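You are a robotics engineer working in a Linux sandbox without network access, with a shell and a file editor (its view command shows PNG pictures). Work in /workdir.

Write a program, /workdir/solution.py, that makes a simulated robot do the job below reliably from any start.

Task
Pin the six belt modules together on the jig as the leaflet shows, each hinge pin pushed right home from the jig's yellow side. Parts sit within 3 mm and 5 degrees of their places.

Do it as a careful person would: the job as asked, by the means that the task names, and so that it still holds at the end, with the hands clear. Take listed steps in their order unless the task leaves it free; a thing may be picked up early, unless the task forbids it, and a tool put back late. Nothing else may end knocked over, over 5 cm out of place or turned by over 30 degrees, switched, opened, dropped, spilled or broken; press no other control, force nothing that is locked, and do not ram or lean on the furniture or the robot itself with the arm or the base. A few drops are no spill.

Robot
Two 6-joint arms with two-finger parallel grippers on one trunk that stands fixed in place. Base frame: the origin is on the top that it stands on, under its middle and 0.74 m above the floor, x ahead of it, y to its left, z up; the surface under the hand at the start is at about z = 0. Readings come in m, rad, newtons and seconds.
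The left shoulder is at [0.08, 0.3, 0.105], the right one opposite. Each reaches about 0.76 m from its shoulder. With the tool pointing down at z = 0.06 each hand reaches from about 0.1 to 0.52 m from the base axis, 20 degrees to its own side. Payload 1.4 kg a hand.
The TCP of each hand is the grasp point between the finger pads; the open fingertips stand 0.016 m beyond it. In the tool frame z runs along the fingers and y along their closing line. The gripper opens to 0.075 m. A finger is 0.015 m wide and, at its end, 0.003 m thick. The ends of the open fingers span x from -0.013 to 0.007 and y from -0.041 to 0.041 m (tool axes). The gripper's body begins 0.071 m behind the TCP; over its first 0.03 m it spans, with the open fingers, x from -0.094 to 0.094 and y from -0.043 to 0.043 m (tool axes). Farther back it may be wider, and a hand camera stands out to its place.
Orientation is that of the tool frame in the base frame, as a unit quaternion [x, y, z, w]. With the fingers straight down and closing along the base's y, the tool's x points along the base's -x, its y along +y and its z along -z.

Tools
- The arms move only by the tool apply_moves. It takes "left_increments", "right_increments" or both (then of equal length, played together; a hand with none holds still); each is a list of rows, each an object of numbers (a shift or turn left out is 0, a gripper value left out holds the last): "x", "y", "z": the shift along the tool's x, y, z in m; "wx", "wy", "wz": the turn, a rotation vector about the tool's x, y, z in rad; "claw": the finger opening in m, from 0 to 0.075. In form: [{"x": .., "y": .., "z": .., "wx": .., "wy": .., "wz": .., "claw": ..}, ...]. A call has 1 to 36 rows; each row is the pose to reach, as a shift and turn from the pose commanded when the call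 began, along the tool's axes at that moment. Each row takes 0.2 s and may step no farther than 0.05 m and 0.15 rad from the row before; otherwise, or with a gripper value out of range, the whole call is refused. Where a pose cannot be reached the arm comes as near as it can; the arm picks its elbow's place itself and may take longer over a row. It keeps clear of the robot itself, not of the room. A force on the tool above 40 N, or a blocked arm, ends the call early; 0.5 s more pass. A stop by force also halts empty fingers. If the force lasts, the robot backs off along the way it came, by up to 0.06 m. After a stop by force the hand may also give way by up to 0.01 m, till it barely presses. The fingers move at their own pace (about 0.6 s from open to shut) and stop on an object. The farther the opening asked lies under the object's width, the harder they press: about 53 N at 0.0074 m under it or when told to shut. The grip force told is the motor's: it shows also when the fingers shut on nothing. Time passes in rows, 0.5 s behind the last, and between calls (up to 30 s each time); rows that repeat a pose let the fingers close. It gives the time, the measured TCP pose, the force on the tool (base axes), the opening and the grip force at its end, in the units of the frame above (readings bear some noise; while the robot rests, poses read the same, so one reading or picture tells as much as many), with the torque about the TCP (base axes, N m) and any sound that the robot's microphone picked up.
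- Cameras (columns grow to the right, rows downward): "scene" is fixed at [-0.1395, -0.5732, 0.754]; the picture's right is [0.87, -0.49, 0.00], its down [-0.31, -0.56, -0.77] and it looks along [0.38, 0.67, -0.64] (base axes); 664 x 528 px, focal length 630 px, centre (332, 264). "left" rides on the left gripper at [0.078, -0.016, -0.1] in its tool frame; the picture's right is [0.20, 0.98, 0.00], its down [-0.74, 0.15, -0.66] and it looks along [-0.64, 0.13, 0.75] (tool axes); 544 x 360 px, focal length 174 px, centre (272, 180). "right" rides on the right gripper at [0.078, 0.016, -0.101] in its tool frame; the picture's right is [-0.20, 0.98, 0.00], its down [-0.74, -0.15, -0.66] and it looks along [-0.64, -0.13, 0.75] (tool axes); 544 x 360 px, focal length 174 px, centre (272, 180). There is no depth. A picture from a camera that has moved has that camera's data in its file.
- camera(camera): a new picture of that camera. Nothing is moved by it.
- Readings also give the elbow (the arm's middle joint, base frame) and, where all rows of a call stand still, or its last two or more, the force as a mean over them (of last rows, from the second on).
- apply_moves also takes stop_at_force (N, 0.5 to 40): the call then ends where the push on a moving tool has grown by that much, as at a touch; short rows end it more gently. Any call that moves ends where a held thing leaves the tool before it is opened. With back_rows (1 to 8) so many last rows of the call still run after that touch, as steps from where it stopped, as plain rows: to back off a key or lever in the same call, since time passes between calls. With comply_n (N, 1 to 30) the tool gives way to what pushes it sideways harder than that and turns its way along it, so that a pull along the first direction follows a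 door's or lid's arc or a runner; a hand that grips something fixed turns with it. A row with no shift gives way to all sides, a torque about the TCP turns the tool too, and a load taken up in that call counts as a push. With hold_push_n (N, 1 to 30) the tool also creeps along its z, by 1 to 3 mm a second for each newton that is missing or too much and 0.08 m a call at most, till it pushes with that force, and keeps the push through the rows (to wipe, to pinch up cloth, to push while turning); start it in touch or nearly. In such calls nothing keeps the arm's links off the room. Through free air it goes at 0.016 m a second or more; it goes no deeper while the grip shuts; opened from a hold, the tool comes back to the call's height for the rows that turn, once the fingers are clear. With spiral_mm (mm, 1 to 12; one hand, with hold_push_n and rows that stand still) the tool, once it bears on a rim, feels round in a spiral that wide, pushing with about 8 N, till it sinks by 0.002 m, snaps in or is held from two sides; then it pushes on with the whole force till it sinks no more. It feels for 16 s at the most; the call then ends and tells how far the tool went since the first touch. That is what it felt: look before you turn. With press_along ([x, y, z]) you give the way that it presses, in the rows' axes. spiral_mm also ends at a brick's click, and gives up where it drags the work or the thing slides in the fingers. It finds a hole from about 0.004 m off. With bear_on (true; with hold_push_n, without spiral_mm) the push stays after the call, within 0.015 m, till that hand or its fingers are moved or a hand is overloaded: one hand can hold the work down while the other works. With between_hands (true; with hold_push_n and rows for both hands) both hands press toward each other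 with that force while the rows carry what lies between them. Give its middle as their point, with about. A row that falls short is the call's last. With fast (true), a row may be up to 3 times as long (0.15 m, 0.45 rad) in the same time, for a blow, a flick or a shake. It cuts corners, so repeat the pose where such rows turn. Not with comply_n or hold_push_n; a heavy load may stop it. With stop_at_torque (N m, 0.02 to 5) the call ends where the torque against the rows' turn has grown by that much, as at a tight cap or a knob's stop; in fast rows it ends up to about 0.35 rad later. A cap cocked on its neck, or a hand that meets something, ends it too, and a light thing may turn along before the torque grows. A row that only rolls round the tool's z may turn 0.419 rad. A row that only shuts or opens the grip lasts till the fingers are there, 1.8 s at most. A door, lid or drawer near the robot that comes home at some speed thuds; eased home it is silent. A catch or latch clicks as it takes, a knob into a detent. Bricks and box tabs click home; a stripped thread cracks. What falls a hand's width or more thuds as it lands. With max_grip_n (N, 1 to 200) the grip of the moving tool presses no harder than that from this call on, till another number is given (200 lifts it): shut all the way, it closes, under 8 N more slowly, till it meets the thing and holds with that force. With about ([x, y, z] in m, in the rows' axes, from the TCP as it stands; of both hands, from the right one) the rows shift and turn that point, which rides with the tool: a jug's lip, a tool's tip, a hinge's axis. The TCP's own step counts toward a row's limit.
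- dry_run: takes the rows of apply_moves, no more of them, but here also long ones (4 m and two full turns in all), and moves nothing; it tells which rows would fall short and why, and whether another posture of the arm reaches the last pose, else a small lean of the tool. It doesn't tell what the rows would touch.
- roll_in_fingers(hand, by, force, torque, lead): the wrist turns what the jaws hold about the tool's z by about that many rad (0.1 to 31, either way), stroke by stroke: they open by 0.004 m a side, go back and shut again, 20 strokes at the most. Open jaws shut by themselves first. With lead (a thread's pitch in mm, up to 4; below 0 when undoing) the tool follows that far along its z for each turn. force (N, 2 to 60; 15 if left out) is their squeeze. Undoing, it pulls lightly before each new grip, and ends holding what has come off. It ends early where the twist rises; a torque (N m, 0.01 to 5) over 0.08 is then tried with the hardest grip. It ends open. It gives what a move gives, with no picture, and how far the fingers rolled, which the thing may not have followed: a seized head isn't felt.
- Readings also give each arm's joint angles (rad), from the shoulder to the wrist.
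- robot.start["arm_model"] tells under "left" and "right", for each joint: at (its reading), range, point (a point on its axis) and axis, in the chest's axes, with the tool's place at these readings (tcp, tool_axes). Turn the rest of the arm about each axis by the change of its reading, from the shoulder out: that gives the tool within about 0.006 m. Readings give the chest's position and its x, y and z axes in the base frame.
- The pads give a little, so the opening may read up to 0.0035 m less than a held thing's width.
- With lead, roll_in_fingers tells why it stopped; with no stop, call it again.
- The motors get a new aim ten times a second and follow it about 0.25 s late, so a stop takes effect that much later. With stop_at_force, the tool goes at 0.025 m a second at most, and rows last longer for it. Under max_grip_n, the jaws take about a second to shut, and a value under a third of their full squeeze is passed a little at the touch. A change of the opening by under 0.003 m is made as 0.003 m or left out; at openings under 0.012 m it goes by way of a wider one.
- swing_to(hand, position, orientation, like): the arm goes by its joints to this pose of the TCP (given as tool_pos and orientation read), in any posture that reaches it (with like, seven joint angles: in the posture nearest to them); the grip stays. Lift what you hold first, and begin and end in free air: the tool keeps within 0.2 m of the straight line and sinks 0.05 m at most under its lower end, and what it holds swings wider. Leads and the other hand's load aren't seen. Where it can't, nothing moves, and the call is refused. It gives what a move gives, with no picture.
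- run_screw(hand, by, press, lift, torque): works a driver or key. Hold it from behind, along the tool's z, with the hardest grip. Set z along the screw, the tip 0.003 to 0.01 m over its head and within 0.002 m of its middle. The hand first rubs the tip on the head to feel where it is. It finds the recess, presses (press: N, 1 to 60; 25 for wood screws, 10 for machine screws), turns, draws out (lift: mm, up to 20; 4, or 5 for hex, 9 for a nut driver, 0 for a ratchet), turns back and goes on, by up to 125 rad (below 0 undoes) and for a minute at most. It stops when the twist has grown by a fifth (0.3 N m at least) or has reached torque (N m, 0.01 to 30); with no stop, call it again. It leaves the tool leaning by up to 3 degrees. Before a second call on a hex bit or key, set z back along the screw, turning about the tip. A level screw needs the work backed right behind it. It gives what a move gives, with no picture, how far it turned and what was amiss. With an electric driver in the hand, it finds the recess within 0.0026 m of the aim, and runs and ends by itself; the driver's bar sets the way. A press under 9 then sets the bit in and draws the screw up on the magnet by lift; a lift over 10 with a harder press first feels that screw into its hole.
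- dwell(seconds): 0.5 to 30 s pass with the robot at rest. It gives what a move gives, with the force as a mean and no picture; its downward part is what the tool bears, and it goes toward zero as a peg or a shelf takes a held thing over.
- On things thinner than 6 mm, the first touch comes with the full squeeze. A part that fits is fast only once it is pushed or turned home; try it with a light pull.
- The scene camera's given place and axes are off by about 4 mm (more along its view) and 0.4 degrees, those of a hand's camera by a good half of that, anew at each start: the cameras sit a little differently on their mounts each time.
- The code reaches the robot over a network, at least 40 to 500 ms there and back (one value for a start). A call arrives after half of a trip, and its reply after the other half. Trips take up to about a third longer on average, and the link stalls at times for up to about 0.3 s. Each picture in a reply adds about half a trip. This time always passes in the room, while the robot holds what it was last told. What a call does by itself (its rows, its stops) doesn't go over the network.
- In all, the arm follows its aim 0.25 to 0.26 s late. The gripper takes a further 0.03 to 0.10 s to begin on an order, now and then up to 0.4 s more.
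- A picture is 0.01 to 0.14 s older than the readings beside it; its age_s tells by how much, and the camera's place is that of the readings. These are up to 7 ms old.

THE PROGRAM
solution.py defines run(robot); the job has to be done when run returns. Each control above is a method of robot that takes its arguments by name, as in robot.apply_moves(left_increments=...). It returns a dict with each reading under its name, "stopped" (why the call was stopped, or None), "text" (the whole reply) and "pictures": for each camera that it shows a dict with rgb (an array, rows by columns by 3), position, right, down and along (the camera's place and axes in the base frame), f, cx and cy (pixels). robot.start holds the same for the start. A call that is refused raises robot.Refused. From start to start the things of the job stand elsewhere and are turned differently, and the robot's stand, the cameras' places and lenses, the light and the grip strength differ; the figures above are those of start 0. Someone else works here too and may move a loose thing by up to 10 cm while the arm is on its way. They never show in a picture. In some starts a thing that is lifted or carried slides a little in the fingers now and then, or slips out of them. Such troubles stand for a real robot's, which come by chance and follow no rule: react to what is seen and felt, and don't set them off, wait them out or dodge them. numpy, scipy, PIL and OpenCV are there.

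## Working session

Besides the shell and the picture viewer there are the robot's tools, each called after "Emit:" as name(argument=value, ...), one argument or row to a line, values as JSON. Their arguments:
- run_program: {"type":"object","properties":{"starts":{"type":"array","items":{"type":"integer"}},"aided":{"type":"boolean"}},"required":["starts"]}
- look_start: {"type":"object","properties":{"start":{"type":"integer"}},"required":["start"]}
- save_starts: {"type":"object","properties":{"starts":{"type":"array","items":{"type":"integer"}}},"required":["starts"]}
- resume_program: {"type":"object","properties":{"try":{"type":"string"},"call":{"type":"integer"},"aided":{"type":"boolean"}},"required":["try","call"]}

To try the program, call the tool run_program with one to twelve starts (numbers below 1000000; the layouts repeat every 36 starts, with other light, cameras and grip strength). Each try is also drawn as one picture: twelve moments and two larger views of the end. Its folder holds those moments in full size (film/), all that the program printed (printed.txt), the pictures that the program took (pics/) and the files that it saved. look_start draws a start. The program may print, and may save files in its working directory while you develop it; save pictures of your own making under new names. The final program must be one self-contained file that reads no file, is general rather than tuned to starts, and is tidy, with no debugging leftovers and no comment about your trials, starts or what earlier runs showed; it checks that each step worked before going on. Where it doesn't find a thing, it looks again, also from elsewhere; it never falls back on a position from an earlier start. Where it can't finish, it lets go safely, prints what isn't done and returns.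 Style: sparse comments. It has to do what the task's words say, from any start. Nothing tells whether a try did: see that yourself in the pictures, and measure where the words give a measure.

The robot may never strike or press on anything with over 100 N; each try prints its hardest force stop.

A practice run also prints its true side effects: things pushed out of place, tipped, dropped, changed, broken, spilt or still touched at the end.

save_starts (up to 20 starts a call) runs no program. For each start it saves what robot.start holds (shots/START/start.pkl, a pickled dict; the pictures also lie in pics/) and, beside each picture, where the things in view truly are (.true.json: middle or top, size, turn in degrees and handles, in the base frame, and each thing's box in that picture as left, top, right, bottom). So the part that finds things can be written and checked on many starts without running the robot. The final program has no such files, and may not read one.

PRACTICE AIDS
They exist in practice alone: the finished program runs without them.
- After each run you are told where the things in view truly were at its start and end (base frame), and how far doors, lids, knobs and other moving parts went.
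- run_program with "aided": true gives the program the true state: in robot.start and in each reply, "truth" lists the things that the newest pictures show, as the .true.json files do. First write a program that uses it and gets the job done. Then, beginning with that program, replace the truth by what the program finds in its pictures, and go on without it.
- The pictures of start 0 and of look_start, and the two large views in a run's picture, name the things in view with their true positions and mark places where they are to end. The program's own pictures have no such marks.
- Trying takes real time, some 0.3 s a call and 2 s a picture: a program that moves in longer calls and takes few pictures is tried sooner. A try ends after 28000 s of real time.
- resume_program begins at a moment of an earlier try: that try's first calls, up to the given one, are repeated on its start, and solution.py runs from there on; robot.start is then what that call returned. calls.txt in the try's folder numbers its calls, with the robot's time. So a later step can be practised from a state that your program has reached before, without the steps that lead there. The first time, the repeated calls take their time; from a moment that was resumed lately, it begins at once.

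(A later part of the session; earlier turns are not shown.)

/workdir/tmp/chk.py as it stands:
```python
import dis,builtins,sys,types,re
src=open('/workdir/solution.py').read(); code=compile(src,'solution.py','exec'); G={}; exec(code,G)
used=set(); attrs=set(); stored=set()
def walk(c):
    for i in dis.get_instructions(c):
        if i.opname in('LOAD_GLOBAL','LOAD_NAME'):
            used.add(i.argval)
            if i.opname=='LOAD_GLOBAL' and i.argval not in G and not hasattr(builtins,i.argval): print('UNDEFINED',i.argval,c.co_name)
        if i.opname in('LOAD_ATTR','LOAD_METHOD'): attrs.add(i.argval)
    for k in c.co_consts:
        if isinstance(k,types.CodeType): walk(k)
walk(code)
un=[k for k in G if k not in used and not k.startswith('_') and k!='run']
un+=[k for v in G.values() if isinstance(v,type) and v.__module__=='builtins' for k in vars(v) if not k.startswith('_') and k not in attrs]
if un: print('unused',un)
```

View /workdir/tmp/a.png

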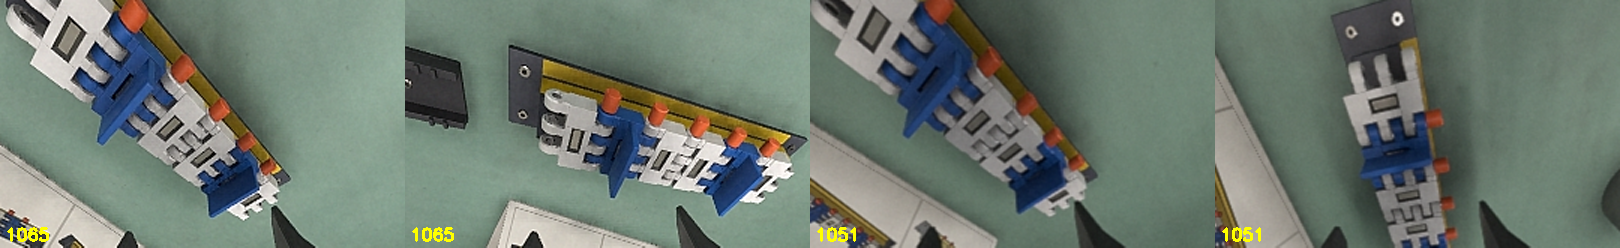

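Emit:
run_program(
  starts=[1071,1072,1073,1074,1075,1076,1077,1078,1079,1080,1081,1082],
)

```text
start 1071: the program ran to its end; ended at 816 s after 434 calls; force stops 0; side effects: none; picture: runs/055_start1071/film.png
truly, at the start (base frame, m): belt module middle [0.137, 0.058, 0.008], turned -95.0 degrees; flight module middle [0.411, 0.25, 0.022], turned -120.0 degrees; belt module middle [0.339, -0.01, 0.008], turned 94.0 degrees; belt module middle [0.289, 0.297, 0.008], turned 138.0 degrees; flight module middle [0.301, 0.44, 0.022], turned -135.0 degrees; belt module middle [0.55, 0.26, 0.008], turned 30.0 degrees; hinge pin middle [0.267, -0.253, 0.021], turned -90.0 degrees; hinge pin middle [0.267, -0.298, 0.021], turned -90.0 degrees; hinge pin middle [0.267, -0.339, 0.021], turned -90.0 degrees; hinge pin middle [0.267, -0.384, 0.021], turned -90.0 degrees; hinge pin middle [0.267, -0.425, 0.021], turned -90.0 degrees; leaflet middle [0.554, -0.097, 0.133], turned -70.0 degrees
truly, at the end (base frame, m): belt module middle [0.255, -0.031, 0.044], turned -90.0 degrees; flight module middle [0.255, -0.107, 0.058], turned 90.0 degrees; belt module middle [0.255, -0.145, 0.044], turned 89.0 degrees; belt module middle [0.255, 0.045, 0.044], turned 91.0 degrees; flight module middle [0.255, 0.007, 0.058], turned 92.0 degrees; belt module middle [0.255, -0.069, 0.044], turned -90.0 degrees; hinge pin middle [0.25, -0.088, 0.044], turned -90.0 degrees; hinge pin middle [0.25, -0.012, 0.044], turned -88.0 degrees; hinge pin middle [0.249, 0.026, 0.044], turned -88.0 degrees; hinge pin middle [0.249, -0.05, 0.044], turned -90.0 degrees; hinge pin middle [0.25, -0.126, 0.044], turned -90.0 degrees
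The belt is pinned.

start 1072: the program ran to its end; ended at 1182 s after 467 calls; force stops 0; side effects: none; picture: runs/055_start1072/film.png
truly, at the start (base frame, m): belt module middle [0.061, -0.151, 0.008], turned 49.0 degrees; flight module middle [0.27, 0.047, 0.022], turned -6.0 degrees; belt module middle [0.274, -0.035, 0.008], turned 73.0 degrees; belt module middle [0.099, -0.027, 0.008], turned 48.0 degrees; flight module middle [0.183, 0.163, 0.022], turned 99.0 degrees; belt module middle [0.402, 0.192, 0.008], turned -171.0 degrees; hinge pin middle [0.217, -0.403, 0.021], turned -90.0 degrees; hinge pin middle [0.217, -0.448, 0.021], turned -90.0 degrees; hinge pin middle [0.217, -0.489, 0.021], turned -90.0 degrees; hinge pin middle [0.217, -0.534, 0.021], turned -90.0 degrees; hinge pin middle [0.217, -0.575, 0.021], turned -90.0 degrees; leaflet middle [0.414, -0.31, 0.133], turned -101.0 degrees
truly, at the end (base frame, m): belt module middle [0.205, -0.295, 0.044], turned -90.0 degrees; flight module middle [0.205, -0.143, 0.058], turned 91.0 degrees; belt module middle [0.205, -0.105, 0.044], turned 92.0 degrees; belt module middle [0.205, -0.219, 0.044], turned 90.0 degrees; flight module middle [0.205, -0.257, 0.058], turned 90.0 degrees; belt module middle [0.205, -0.181, 0.044], turned 90.0 degrees; hinge pin middle [0.2, -0.124, 0.044], turned -89.0 degrees; hinge pin middle [0.2, -0.162, 0.044], turned -90.0 degrees; hinge pin middle [0.2, -0.2, 0.044], turned -90.0 degrees; hinge pin middle [0.2, -0.276, 0.044], turned -90.0 degrees; hinge pin middle [0.2, -0.238, 0.044], turned -90.0 degrees
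The belt is pinned.

start 1073: the program ran to its end; ended at 1086 s after 459 calls; force stops 0; side effects: none; picture: runs/055_start1073/film.png
truly, at the start (base frame, m): belt module middle [0.131, 0.438, 0.008], turned -115.0 degrees; flight module middle [0.314, 0.608, 0.022], turned -178.0 degrees; belt module middle [0.403, 0.472, 0.008], turned -60.0 degrees; belt module middle [0.254, 0.521, 0.008], turned -126.0 degrees; flight module middle [0.172, 0.681, 0.022], turned -53.0 degrees; belt module middle [0.536, 0.555, 0.008], turned -88.0 degrees; hinge pin middle [0.267, 0.047, 0.021], turned -90.0 degrees; hinge pin middle [0.267, 0.002, 0.021], turned -90.0 degrees; hinge pin middle [0.267, -0.039, 0.021], turned -90.0 degrees; hinge pin middle [0.267, -0.084, 0.021], turned -90.0 degrees; hinge pin middle [0.267, -0.125, 0.021], turned -90.0 degrees
truly, at the end (base frame, m): belt module middle [0.255, 0.269, 0.044], turned 91.0 degrees; flight module middle [0.255, 0.193, 0.058], turned 92.0 degrees; belt module middle [0.255, 0.231, 0.044], turned 91.0 degrees; belt module middle [0.255, 0.345, 0.044], turned 92.0 degrees; flight module middle [0.255, 0.307, 0.058], turned 91.0 degrees; belt module middle [0.255, 0.155, 0.044], turned 90.0 degrees; hinge pin middle [0.25, 0.288, 0.044], turned -89.0 degrees; hinge pin middle [0.25, 0.326, 0.044], turned -89.0 degrees; hinge pin middle [0.25, 0.25, 0.044], turned -89.0 degrees; hinge pin middle [0.25, 0.212, 0.044], turned -88.0 degrees; hinge pin middle [0.25, 0.174, 0.044], turned -89.0 degrees
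The belt is pinned.

start 1074: the program ran to its end; ended at 764 s after 413 calls; force stops 0; side effects: none; picture: runs/055_start1074/film.png
truly, at the start (base frame, m): belt module middle [0.275, 0.204, 0.008], turned 9.0 degrees; flight module middle [0.4, 0.262, 0.022], turned -73.0 degrees; belt module middle [0.356, 0.034, 0.008], turned -92.0 degrees; belt module middle [0.121, 0.124, 0.008], turned -48.0 degrees; flight module middle [0.214, 0.339, 0.022], turned 159.0 degrees; belt module middle [0.308, 0.364, 0.008], turned -53.0 degrees; hinge pin middle [0.267, -0.253, 0.021], turned -90.0 degrees; hinge pin middle [0.267, -0.298, 0.021], turned -90.0 degrees; hinge pin middle [0.267, -0.339, 0.021], turned -90.0 degrees; hinge pin middle [0.267, -0.384, 0.021], turned -90.0 degrees; hinge pin middle [0.267, -0.425, 0.021], turned -90.0 degrees; leaflet middle [0.516, -0.01, 0.133], turned -90.0 degrees
truly, at the end (base frame, m): belt module middle [0.255, -0.031, 0.044], turned -89.0 degrees; flight module middle [0.255, 0.007, 0.058], turned -88.0 degrees; belt module middle [0.255, -0.145, 0.044], turned -90.0 degrees; belt module middle [0.255, -0.069, 0.044], turned -90.0 degrees; flight module middle [0.255, -0.107, 0.058], turned 90.0 degrees; belt module middle [0.255, 0.045, 0.044], turned 91.0 degrees; hinge pin middle [0.249, -0.088, 0.044], turned -90.0 degrees; hinge pin middle [0.25, -0.012, 0.044], turned -88.0 degrees; hinge pin middle [0.25, 0.026, 0.044], turned -89.0 degrees; hinge pin middle [0.25, -0.05, 0.044], turned -89.0 degrees; hinge pin middle [0.25, -0.126, 0.044], turned -90.0 degrees
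The belt is pinned.

start 1075: the program ran to its end; ended at 855 s after 439 calls; force stops 0; side effects: none; picture: runs/055_start1075/film.png
truly, at the start (base frame, m): belt module middle [0.17, -0.007, 0.008], turned 79.0 degrees; flight module middle [0.417, 0.073, 0.022], turned 123.0 degrees; belt module middle [0.288, 0.037, 0.008], turned 106.0 degrees; belt module middle [0.125, 0.084, 0.008], turned -134.0 degrees; flight module middle [0.306, 0.225, 0.022], turned -7.0 degrees; belt module middle [0.455, 0.158, 0.008], turned 87.0 degrees; hinge pin middle [0.267, -0.403, 0.021], turned -90.0 degrees; hinge pin middle [0.267, -0.448, 0.021], turned -90.0 degrees; hinge pin middle [0.267, -0.489, 0.021], turned -90.0 degrees; hinge pin middle [0.267, -0.534, 0.021], turned -90.0 degrees; hinge pin middle [0.267, -0.575, 0.021], turned -90.0 degrees
truly, at the end (base frame, m): belt module middle [0.255, -0.105, 0.044], turned 92.0 degrees; flight module middle [0.255, -0.143, 0.058], turned 91.0 degrees; belt module middle [0.255, -0.181, 0.044], turned 90.0 degrees; belt module middle [0.255, -0.219, 0.044], turned 91.0 degrees; flight module middle [0.255, -0.257, 0.058], turned 90.0 degrees; belt module middle [0.255, -0.295, 0.044], turned 90.0 degrees; hinge pin middle [0.25, -0.124, 0.044], turned -88.0 degrees; hinge pin middle [0.25, -0.276, 0.044], turned -90.0 degrees; hinge pin middle [0.249, -0.238, 0.044], turned -90.0 degrees; hinge pin middle [0.25, -0.2, 0.044], turned -90.0 degrees; hinge pin middle [0.25, -0.162, 0.044], turned -89.0 degrees
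The belt is pinned.

start 1076: the program ran to its end; ended at 912 s after 420 calls; force stops 0; side effects: none; picture: runs/055_start1076/film.png
truly, at the start (base frame, m): belt module middle [0.141, 0.003, 0.008], turned -85.0 degrees; flight module middle [0.323, 0.113, 0.022], turned 88.0 degrees; belt module middle [0.345, 0.028, 0.008], turned -86.0 degrees; belt module middle [0.195, 0.1, 0.008], turned -180.0 degrees; flight module middle [0.253, 0.23, 0.022], turned -177.0 degrees; belt module middle [0.408, 0.198, 0.008], turned 95.0 degrees; hinge pin middle [0.267, -0.403, 0.021], turned -90.0 degrees; hinge pin middle [0.267, -0.448, 0.021], turned -90.0 degrees; hinge pin middle [0.267, -0.489, 0.021], turned -90.0 degrees; hinge pin middle [0.267, -0.534, 0.021], turned -90.0 degrees; hinge pin middle [0.267, -0.575, 0.021], turned -90.0 degrees
truly, at the end (base frame, m): belt module middle [0.255, -0.105, 0.044], turned -88.0 degrees; flight module middle [0.255, -0.143, 0.058], turned 90.0 degrees; belt module middle [0.255, -0.219, 0.044], turned 89.0 degrees; belt module middle [0.255, -0.181, 0.044], turned -90.0 degrees; flight module middle [0.255, -0.257, 0.058], turned 90.0 degrees; belt module middle [0.255, -0.295, 0.044], turned -90.0 degrees; hinge pin middle [0.25, -0.124, 0.044], turned -89.0 degrees; hinge pin middle [0.25, -0.276, 0.044], turned -90.0 degrees; hinge pin middle [0.25, -0.238, 0.044], turned -91.0 degrees; hinge pin middle [0.249, -0.2, 0.044], turned -91.0 degrees; hinge pin middle [0.249, -0.162, 0.044], turned -90.0 degrees
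The belt is pinned.

start 1077: the program ran to its end; ended at 853 s after 452 calls; force stops 0; side effects: none; picture: runs/055_start1077/film.png
truly, at the start (base frame, m): belt module middle [0.072, 0.107, 0.008], turned -1.0 degrees; flight module middle [0.337, 0.257, 0.022], turned 126.0 degrees; belt module middle [0.386, 0.145, 0.008], turned 57.0 degrees; belt module middle [0.182, 0.3, 0.008], turned -169.0 degrees; flight module middle [0.218, 0.425, 0.022], turned -22.0 degrees; belt module middle [0.324, 0.379, 0.008], turned 23.0 degrees; hinge pin middle [0.267, -0.253, 0.021], turned -90.0 degrees; hinge pin middle [0.267, -0.298, 0.021], turned -90.0 degrees; hinge pin middle [0.267, -0.339, 0.021], turned -90.0 degrees; hinge pin middle [0.267, -0.384, 0.021], turned -90.0 degrees; hinge pin middle [0.267, -0.425, 0.021], turned -90.0 degrees; leaflet middle [0.431, -0.128, 0.133], turned -91.0 degrees
truly, at the end (base frame, m): belt module middle [0.255, -0.031, 0.044], turned -89.0 degrees; flight module middle [0.255, 0.007, 0.058], turned 92.0 degrees; belt module middle [0.255, -0.069, 0.044], turned -90.0 degrees; belt module middle [0.255, -0.145, 0.044], turned -90.0 degrees; flight module middle [0.255, -0.107, 0.058], turned -89.0 degrees; belt module middle [0.255, 0.045, 0.044], turned -89.0 degrees; hinge pin middle [0.25, -0.05, 0.044], turned -90.0 degrees; hinge pin middle [0.25, -0.012, 0.044], turned -88.0 degrees; hinge pin middle [0.25, 0.026, 0.044], turned -88.0 degrees; hinge pin middle [0.25, -0.088, 0.044], turned -90.0 degrees
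The belt is pinned.

start 1078: the program ran to its end; ended at 1337 s after 525 calls; force stops 0; side effects: none; picture: runs/055_start1078/film.png
truly, at the start (base frame, m): belt module middle [0.147, 0.109, 0.008], turned -15.0 degrees; flight module middle [0.356, 0.293, 0.022], turned 151.0 degrees; belt module middle [0.347, 0.185, 0.008], turned -117.0 degrees; belt module middle [0.215, 0.235, 0.008], turned -162.0 degrees; flight module middle [0.142, 0.402, 0.022], turned 57.0 degrees; belt module middle [0.31, 0.412, 0.008], turned 1.0 degrees; hinge pin middle [0.267, -0.253, 0.021], turned -90.0 degrees; hinge pin middle [0.267, -0.298, 0.021], turned -90.0 degrees; hinge pin middle [0.267, -0.339, 0.021], turned -90.0 degrees; hinge pin middle [0.267, -0.384, 0.021], turned -90.0 degrees; hinge pin middle [0.267, -0.425, 0.021], turned -90.0 degrees; leaflet middle [0.481, -0.14, 0.133], turned -76.0 degrees
truly, at the end (base frame, m): belt module middle [0.255, -0.069, 0.044], turned 90.0 degrees; flight module middle [0.255, 0.007, 0.058], turned 92.0 degrees; belt module middle [0.255, 0.045, 0.044], turned -88.0 degrees; belt module middle [0.255, -0.031, 0.044], turned 90.0 degrees; flight module middle [0.255, -0.107, 0.058], turned 90.0 degrees; belt module middle [0.255, -0.145, 0.044], turned -90.0 degrees; hinge pin middle [0.25, -0.088, 0.044], turned -90.0 degrees; hinge pin middle [0.25, 0.026, 0.044], turned -88.0 degrees; hinge pin middle [0.25, -0.012, 0.044], turned -89.0 degrees; hinge pin middle [0.25, -0.126, 0.044], turned -90.0 degrees; hinge pin middle [0.25, -0.05, 0.044], turned -90.0 degrees
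Setback while pin 5 is not home: a part is not in the fingers as it was.
Setback while pin 1 is not home: the right arm fell short: stopped in row 4 (right hand): the held thing left the tool; the commanded pose is now the measured one.
The belt is pinned.

start 1079: the program ran to its end; ended at 798 s after 403 calls; force stops 0; side effects: none; picture: runs/055_start1079/film.png
truly, at the start (base frame, m): belt module middle [0.076, 0.089, 0.008], turned -129.0 degrees; flight module middle [0.465, 0.236, 0.022], turned 55.0 degrees; belt module middle [0.197, 0.157, 0.008], turned 161.0 degrees; flight module middle [0.378, 0.45, 0.022], turned -77.0 degrees; belt module middle [0.348, 0.302, 0.008], turned -50.0 degrees; hinge pin middle [0.267, -0.253, 0.021], turned -90.0 degrees; hinge pin middle [0.267, -0.298, 0.021], turned -90.0 degrees; hinge pin middle [0.267, -0.339, 0.021], turned -90.0 degrees; hinge pin middle [0.267, -0.384, 0.021], turned -90.0 degrees; hinge pin middle [0.267, -0.425, 0.021], turned -90.0 degrees; leaflet middle [0.529, -0.07, 0.133], turned -82.0 degrees
truly, at the end (base frame, m): belt module middle [0.255, -0.145, 0.044], turned -89.0 degrees; flight module middle [0.255, -0.107, 0.058], turned -90.0 degrees; belt module middle [0.255, -0.031, 0.044], turned 90.0 degrees; belt module middle [0.255, 0.045, 0.044], turned 92.0 degrees; flight module middle [0.255, 0.007, 0.058], turned 92.0 degrees; belt module middle [0.255, -0.069, 0.044], turned -90.0 degrees; hinge pin middle [0.249, -0.088, 0.044], turned -90.0 degrees; hinge pin middle [0.25, -0.012, 0.044], turned -88.0 degrees; hinge pin middle [0.25, 0.026, 0.044], turned -88.0 degrees; hinge pin middle [0.25, -0.05, 0.044], turned -90.0 degrees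; hinge pin middle [0.25, -0.126, 0.044], turned -90.0 degrees
The belt is pinned.

start 1080: the program ran to its end; ended at 1086 s after 442 calls; force stops 0; side effects: none; picture: runs/055_start1080/film.png
truly, at the start (base frame, m): belt module middle [0.175, 0.423, 0.008], turned -173.0 degrees; flight module middle [0.296, 0.485, 0.022], turned -102.0 degrees; belt module middle [0.293, 0.366, 0.008], turned -65.0 degrees; belt module middle [0.129, 0.554, 0.008], turned 1.0 degrees; flight module middle [0.034, 0.626, 0.022], turned 70.0 degrees; belt module middle [0.327, 0.648, 0.008], turned 112.0 degrees; hinge pin middle [0.217, -0.003, 0.021], turned -90.0 degrees; hinge pin middle [0.217, -0.048, 0.021], turned -90.0 degrees; hinge pin middle [0.217, -0.089, 0.021], turned -90.0 degrees; hinge pin middle [0.217, -0.134, 0.021], turned -90.0 degrees; hinge pin middle [0.217, -0.175, 0.021], turned -90.0 degrees; leaflet middle [0.462, 0.191, 0.133], turned -84.0 degrees
truly, at the end (base frame, m): belt module middle [0.205, 0.105, 0.044], turned 90.0 degrees; flight module middle [0.205, 0.257, 0.058], turned 91.0 degrees; belt module middle [0.205, 0.219, 0.044], turned 91.0 degrees; belt module middle [0.205, 0.295, 0.044], turned -89.0 degrees; flight module middle [0.205, 0.143, 0.058], turned -88.0 degrees; belt module middle [0.205, 0.181, 0.044], turned 91.0 degrees; hinge pin middle [0.2, 0.276, 0.044], turned -89.0 degrees; hinge pin middle [0.199, 0.238, 0.044], turned -89.0 degrees; hinge pin middle [0.2, 0.2, 0.044], turned -89.0 degrees; hinge pin middle [0.199, 0.162, 0.044], turned -89.0 degrees; hinge pin middle [0.2, 0.124, 0.044], turned -89.0 degrees
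Setback while pin 1 is not home: a pin does not go home.
The belt is pinned.

start 1081: the program ran to its end; ended at 852 s after 403 calls; force stops 0; side effects: none; picture: runs/055_start1081/film.png
truly, at the start (base frame, m): belt module middle [0.116, 0.112, 0.008], turned -112.0 degrees; flight module middle [0.525, 0.203, 0.022], turned 113.0 degrees; belt module middle [0.419, 0.126, 0.008], turned -92.0 degrees; belt module middle [0.319, 0.247, 0.008], turned -65.0 degrees; flight module middle [0.232, 0.43, 0.022], turned -1.0 degrees; belt module middle [0.359, 0.425, 0.008], turned -37.0 degrees; hinge pin middle [0.267, -0.253, 0.021], turned -90.0 degrees; hinge pin middle [0.267, -0.298, 0.021], turned -90.0 degrees; hinge pin middle [0.267, -0.339, 0.021], turned -90.0 degrees; hinge pin middle [0.267, -0.384, 0.021], turned -90.0 degrees; hinge pin middle [0.267, -0.425, 0.021], turned -90.0 degrees; leaflet middle [0.512, -0.169, 0.133], turned -75.0 degrees
truly, at the end (base frame, m): belt module middle [0.255, -0.069, 0.044], turned -90.0 degrees; flight module middle [0.255, -0.107, 0.058], turned 90.0 degrees; belt module middle [0.255, -0.145, 0.044], turned -90.0 degrees; belt module middle [0.255, -0.031, 0.044], turned 90.0 degrees; flight module middle [0.255, 0.007, 0.058], turned -88.0 degrees; belt module middle [0.255, 0.045, 0.044], turned -88.0 degrees; hinge pin middle [0.25, -0.088, 0.044], turned -90.0 degrees; hinge pin middle [0.25, -0.012, 0.044], turned -88.0 degrees; hinge pin middle [0.25, 0.026, 0.044], turned -88.0 degrees; hinge pin middle [0.25, -0.05, 0.044], turned -90.0 degrees; hinge pin middle [0.25, -0.126, 0.044], turned -90.0 degrees
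Setback while module 1 is not on the jig: something is not where it was.
The belt is pinned.

start 1082: the program ran to its end; ended at 837 s after 430 calls; force stops 0; side effects: none; picture: runs/055_start1082/film.png
truly, at the start (base frame, m): belt module middle [0.157, 0.082, 0.008], turned -170.0 degrees; flight module middle [0.298, 0.348, 0.022], turned -14.0 degrees; belt module middle [0.337, 0.239, 0.008], turned 81.0 degrees; belt module middle [0.213, 0.291, 0.008], turned 68.0 degrees; belt module middle [0.45, 0.331, 0.008], turned 30.0 degrees; hinge pin middle [0.267, -0.198, 0.021], turned -90.0 degrees; hinge pin middle [0.267, -0.239, 0.021], turned -90.0 degrees; hinge pin middle [0.267, -0.284, 0.021], turned -90.0 degrees; hinge pin middle [0.267, -0.325, 0.021], turned -90.0 degrees; leaflet middle [0.521, 0.009, 0.133], turned -91.0 degrees
truly, at the end (base frame, m): belt module middle [0.255, 0.069, 0.044], turned -89.0 degrees; flight module middle [0.255, 0.107, 0.058], turned -89.0 degrees; belt module middle [0.255, 0.145, 0.044], turned -89.0 degrees; belt module middle [0.255, -0.045, 0.044], turned -89.0 degrees; flight module middle [0.255, -0.007, 0.058], turned -88.0 degrees; belt module middle [0.255, 0.031, 0.044], turned -89.0 degrees; hinge pin middle [0.25, 0.05, 0.044], turned -89.0 degrees; hinge pin middle [0.25, 0.012, 0.044], turned -88.0 degrees; hinge pin middle [0.25, -0.026, 0.044], turned -88.0 degrees
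The belt is pinned.
```

```bash
cd /workdir && cat tmp/last.py && python tmp/last.py 1077 1082 && ls
```

```text
import sys,glob,cv2,numpy as np
ims=[]
for r in sys.argv[1:]:
    d=glob.glob(f'runs/*_start{r}')[-1]
    p=sorted(glob.glob(d+'/pics/*.png'),key=lambda f:int(f.split('/')[-1].split('_')[0]))[-2:]
    for f in p:
        im=cv2.imread(f); h,w=im.shape[:2]
        im=cv2.resize(im[10:175,w//2-135:w//2+135],None,fx=1.5,fy=1.5,interpolation=cv2.INTER_CUBIC)
        cv2.putText(im,r,(5,240),0,.55,(0,255,255),2); ims.append(im)
while len(ims)%4: ims.append(ims[0]*0)
cv2.imwrite('tmp/a.png',np.vstack([np.hstack(ims[i:i+4]) for i in range(0,len(ims),4)]))
build.sh
cal.py
final.sh
old
pics
runs
shots
solution.py
src
start0
tmp
```

View /workdir/tmp/a.png

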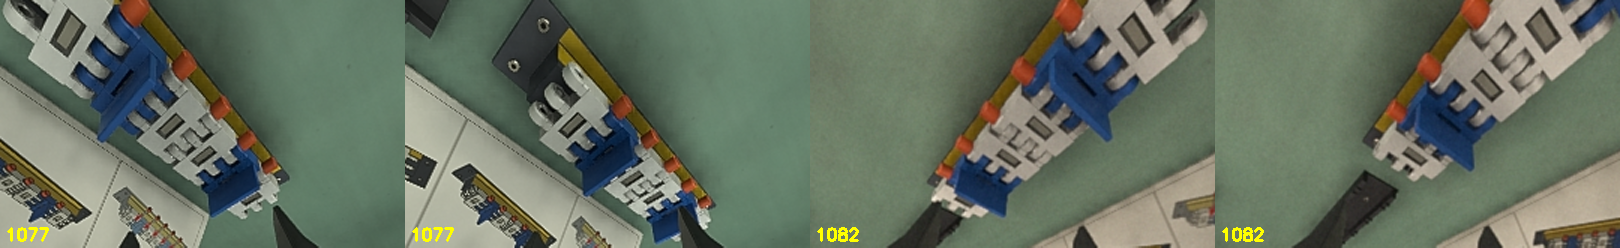

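```bash
cd /workdir && ls runs | tail -30 && for s in 1077 1082; do d=$(ls -d runs/*_start$s | tail -1); echo $d; ls $d; cat $d/printed.txt | tail -30; done; wc solution.py
```

```text
053_start732
053_start737
053_start741
053_start746
053_start750
053_start753
054_start1057
054_start1060
054_start1061
054_start1062
054_start1063
054_start1064
054_start1065
054_start1066
054_start1067
054_start1068
054_start1069
054_start1070
055_start1071
055_start1072
055_start1073
055_start1074
055_start1075
055_start1076
055_start1077
055_start1078
055_start1079
055_start1080
055_start1081
055_start1082
runs/055_start1077
calls.txt
film
film.png
pics
printed.txt
solution.py
The belt is pinned.
runs/055_start1082
calls.txt
film
film.png
pics
printed.txt
solution.py
The belt is pinned.
  2214  13335 107944 solution.py
```

Emit:
look_start(
  start=11,
)

```text
clock: 0.0
left_tool_pos: [0.3977, 0.2966, 0.1234]
left_orientation: [0.0, 1.0, -0.002, -0.012]
left_wrist_force: [-0.4, 0.3, -0.3]
left_torque: [0.0, -0.02, 0.0]
left_width: 0.0749
left_finger_force: 0.0
left_joint angles: [0.007, 0.456, 0.0, 1.274, 1.436, 1.567, 0.007]
left_elbow: [0.196, 0.2991, 0.342]
right_tool_pos: [0.0671, -0.5707, 0.1199]
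right_orientation: [0.003, 1.0, 0.001, -0.004]
right_wrist_force: [0.4, -0.3, 0.1]
right_torque: [-0.01, -0.02, 0.02]
right_width: 0.0749
right_finger_force: 0.0
right_joint angles: [-1.381, 0.017, 0.0, 1.829, 1.299, 1.578, -1.374]
right_elbow: [0.065, -0.3238, 0.3691]
chest position: [0.0002, 0.0001, 0.1048]
chest axes: [[1.0, 0.0, 0.0], [0.0, 1.0, 0.0], [0.0, 0.0, 1.0]]
head pan, tilt: [-0.284, 1.201]
pictures: runs/056_start11/pics/000_scene.png, runs/056_start11/pics/000_right.png, runs/056_start11/pics/000_left.png
```

Emit:
look_start(
  start=14,
)

```text
clock: 0.0
left_tool_pos: [0.1592, 0.5418, 0.1278]
left_orientation: [-0.002, 1.0, 0.008, -0.002]
left_wrist_force: [0.9, 0.2, 0.0]
left_torque: [0.02, -0.05, 0.03]
left_width: 0.075
left_finger_force: 0.0
left_joint angles: [-1.03, 0.024, 0.0, 1.791, 1.314, 1.583, -1.026]
left_elbow: [0.0738, 0.3232, 0.3691]
right_tool_pos: [0.3988, -0.297, 0.1261]
right_orientation: [-0.01, 1.0, 0.003, -0.014]
right_wrist_force: [1.6, 0.0, 0.6]
right_torque: [0.0, 0.01, 0.01]
right_width: 0.075
right_finger_force: 0.0
right_joint angles: [0.007, 0.464, 0.0, 1.253, 1.452, 1.564, -0.012]
right_elbow: [0.1981, -0.299, 0.341]
chest position: [0.0, 0.0001, 0.1047]
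chest axes: [[1.0, 0.0, 0.0], [0.0, 1.0, 0.0], [0.0, 0.0, 1.0]]
pictures: runs/057_start14/pics/000_scene.png, runs/057_start14/pics/000_right.png, runs/057_start14/pics/000_left.png
```

```bash
cd /workdir && ls -la src && cat final.sh build.sh && for s in 1055 1058; do d=$(ls -d runs/*_start$s | tail -1); echo $d; cat $d/printed.txt | tail -30; done
```

```text
total 152
drwxr-xr-x 2 agent agent  4096 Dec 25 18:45 .
drwxr-xr-x 9 agent agent  4096 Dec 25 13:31 ..
-rw-r--r-- 1 agent agent  1435 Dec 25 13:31 a_head.py
-rw-r--r-- 1 agent agent  2803 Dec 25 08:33 b_arm.py
-rw-r--r-- 1 agent agent  6703 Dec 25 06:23 c_shapes.py
-rw-r--r-- 1 agent agent  4095 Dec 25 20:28 d_belief.py
-rw-r--r-- 1 agent agent 15300 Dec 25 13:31 e_view.py
-rw-r--r-- 1 agent agent 17762 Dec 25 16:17 f_motion.py
-rw-r--r-- 1 agent agent   274 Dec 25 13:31 final_head.txt
-rw-r--r-- 1 agent agent   162 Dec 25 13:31 final_run.txt
-rw-r--r-- 1 agent agent 19504 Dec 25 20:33 g_scene.py
-rw-r--r-- 1 agent agent 16387 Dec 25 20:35 h_plan.py
-rw-r--r-- 1 agent agent 25275 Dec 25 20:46 i_job.py
-rw-r--r-- 1 agent agent  7655 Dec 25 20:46 y_dev.py
-rw-r--r-- 1 agent agent   467 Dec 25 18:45 z_run.py
#!/bin/sh
cd /workdir; cat src/final_head.txt src/[a-x]_*.py src/final_run.txt | grep -v '^ *log(\|^ *checkpoint(' > solution.py
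python tmp/chk.py; grep -n 'log(\|checkpoint' solution.py | grep -v 'np.log'; awk 'length>140' solution.py | wc -l; wc -l solution.py
#!/bin/sh
cd /workdir; cat src/[a-x]_*.py src/y_dev.py src/z_run.py > solution.py; python -c "import ast;ast.parse(open('solution.py').read())"
python tmp/chk.py
runs/051_start1055
Setback while module 5 is not on the jig: no hand can bring a part to its place.
Setback while module 5 is not on the jig: no hand can bring a part to its place.
Setback while module 6 is not on the jig: no hand can bring a part to its place.
Setback while module 6 is not on the jig: no hand can bring a part to its place.
Not done: module 5 is not on the jig; module 6 is not on the jig; pin 5 is not home; pin 4 is not home; pin 3 is not home; pin 2 is not home; pin 1 is not home
runs/051_start1058
Setback while module 5 is not on the jig: the left arm cannot reach that far.
Setback while module 5 is not on the jig: a part is not in the fingers as it was.
Setback while pin 2 is not home: no hand can bring a part to its place.
Setback while pin 2 is not home: no hand can bring a part to its place.
Setback while pin 1 is not home: no hand can bring a part to its place.
Setback while pin 1 is not home: no hand can bring a part to its place.
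Setback while pin 3 is not home: no hand can bring a part to its place.
Setback while pin 3 is not home: no hand can bring a part to its place.
Setback while pin 4 is not home: no hand can bring a part to its place.
Setback while pin 4 is not home: no hand can bring a part to its place.
Setback while pin 5 is not home: the right arm fell short: out of reach.
Setback while pin 5 is not home: the right arm fell short: out of reach.
Setback while pin 5 is not home: the right arm fell short: out of reach.
Setback while pin 2 is not home: no hand can bring a part to its place.
Setback while pin 1 is not home: no hand can bring a part to its place.
Setback while pin 3 is not home: no hand can bring a part to its place.
Setback while pin 4 is not home: no hand can bring a part to its place.
Not done: pin 2 is not home; pin 1 is not home; pin 3 is not home; pin 4 is not home
```

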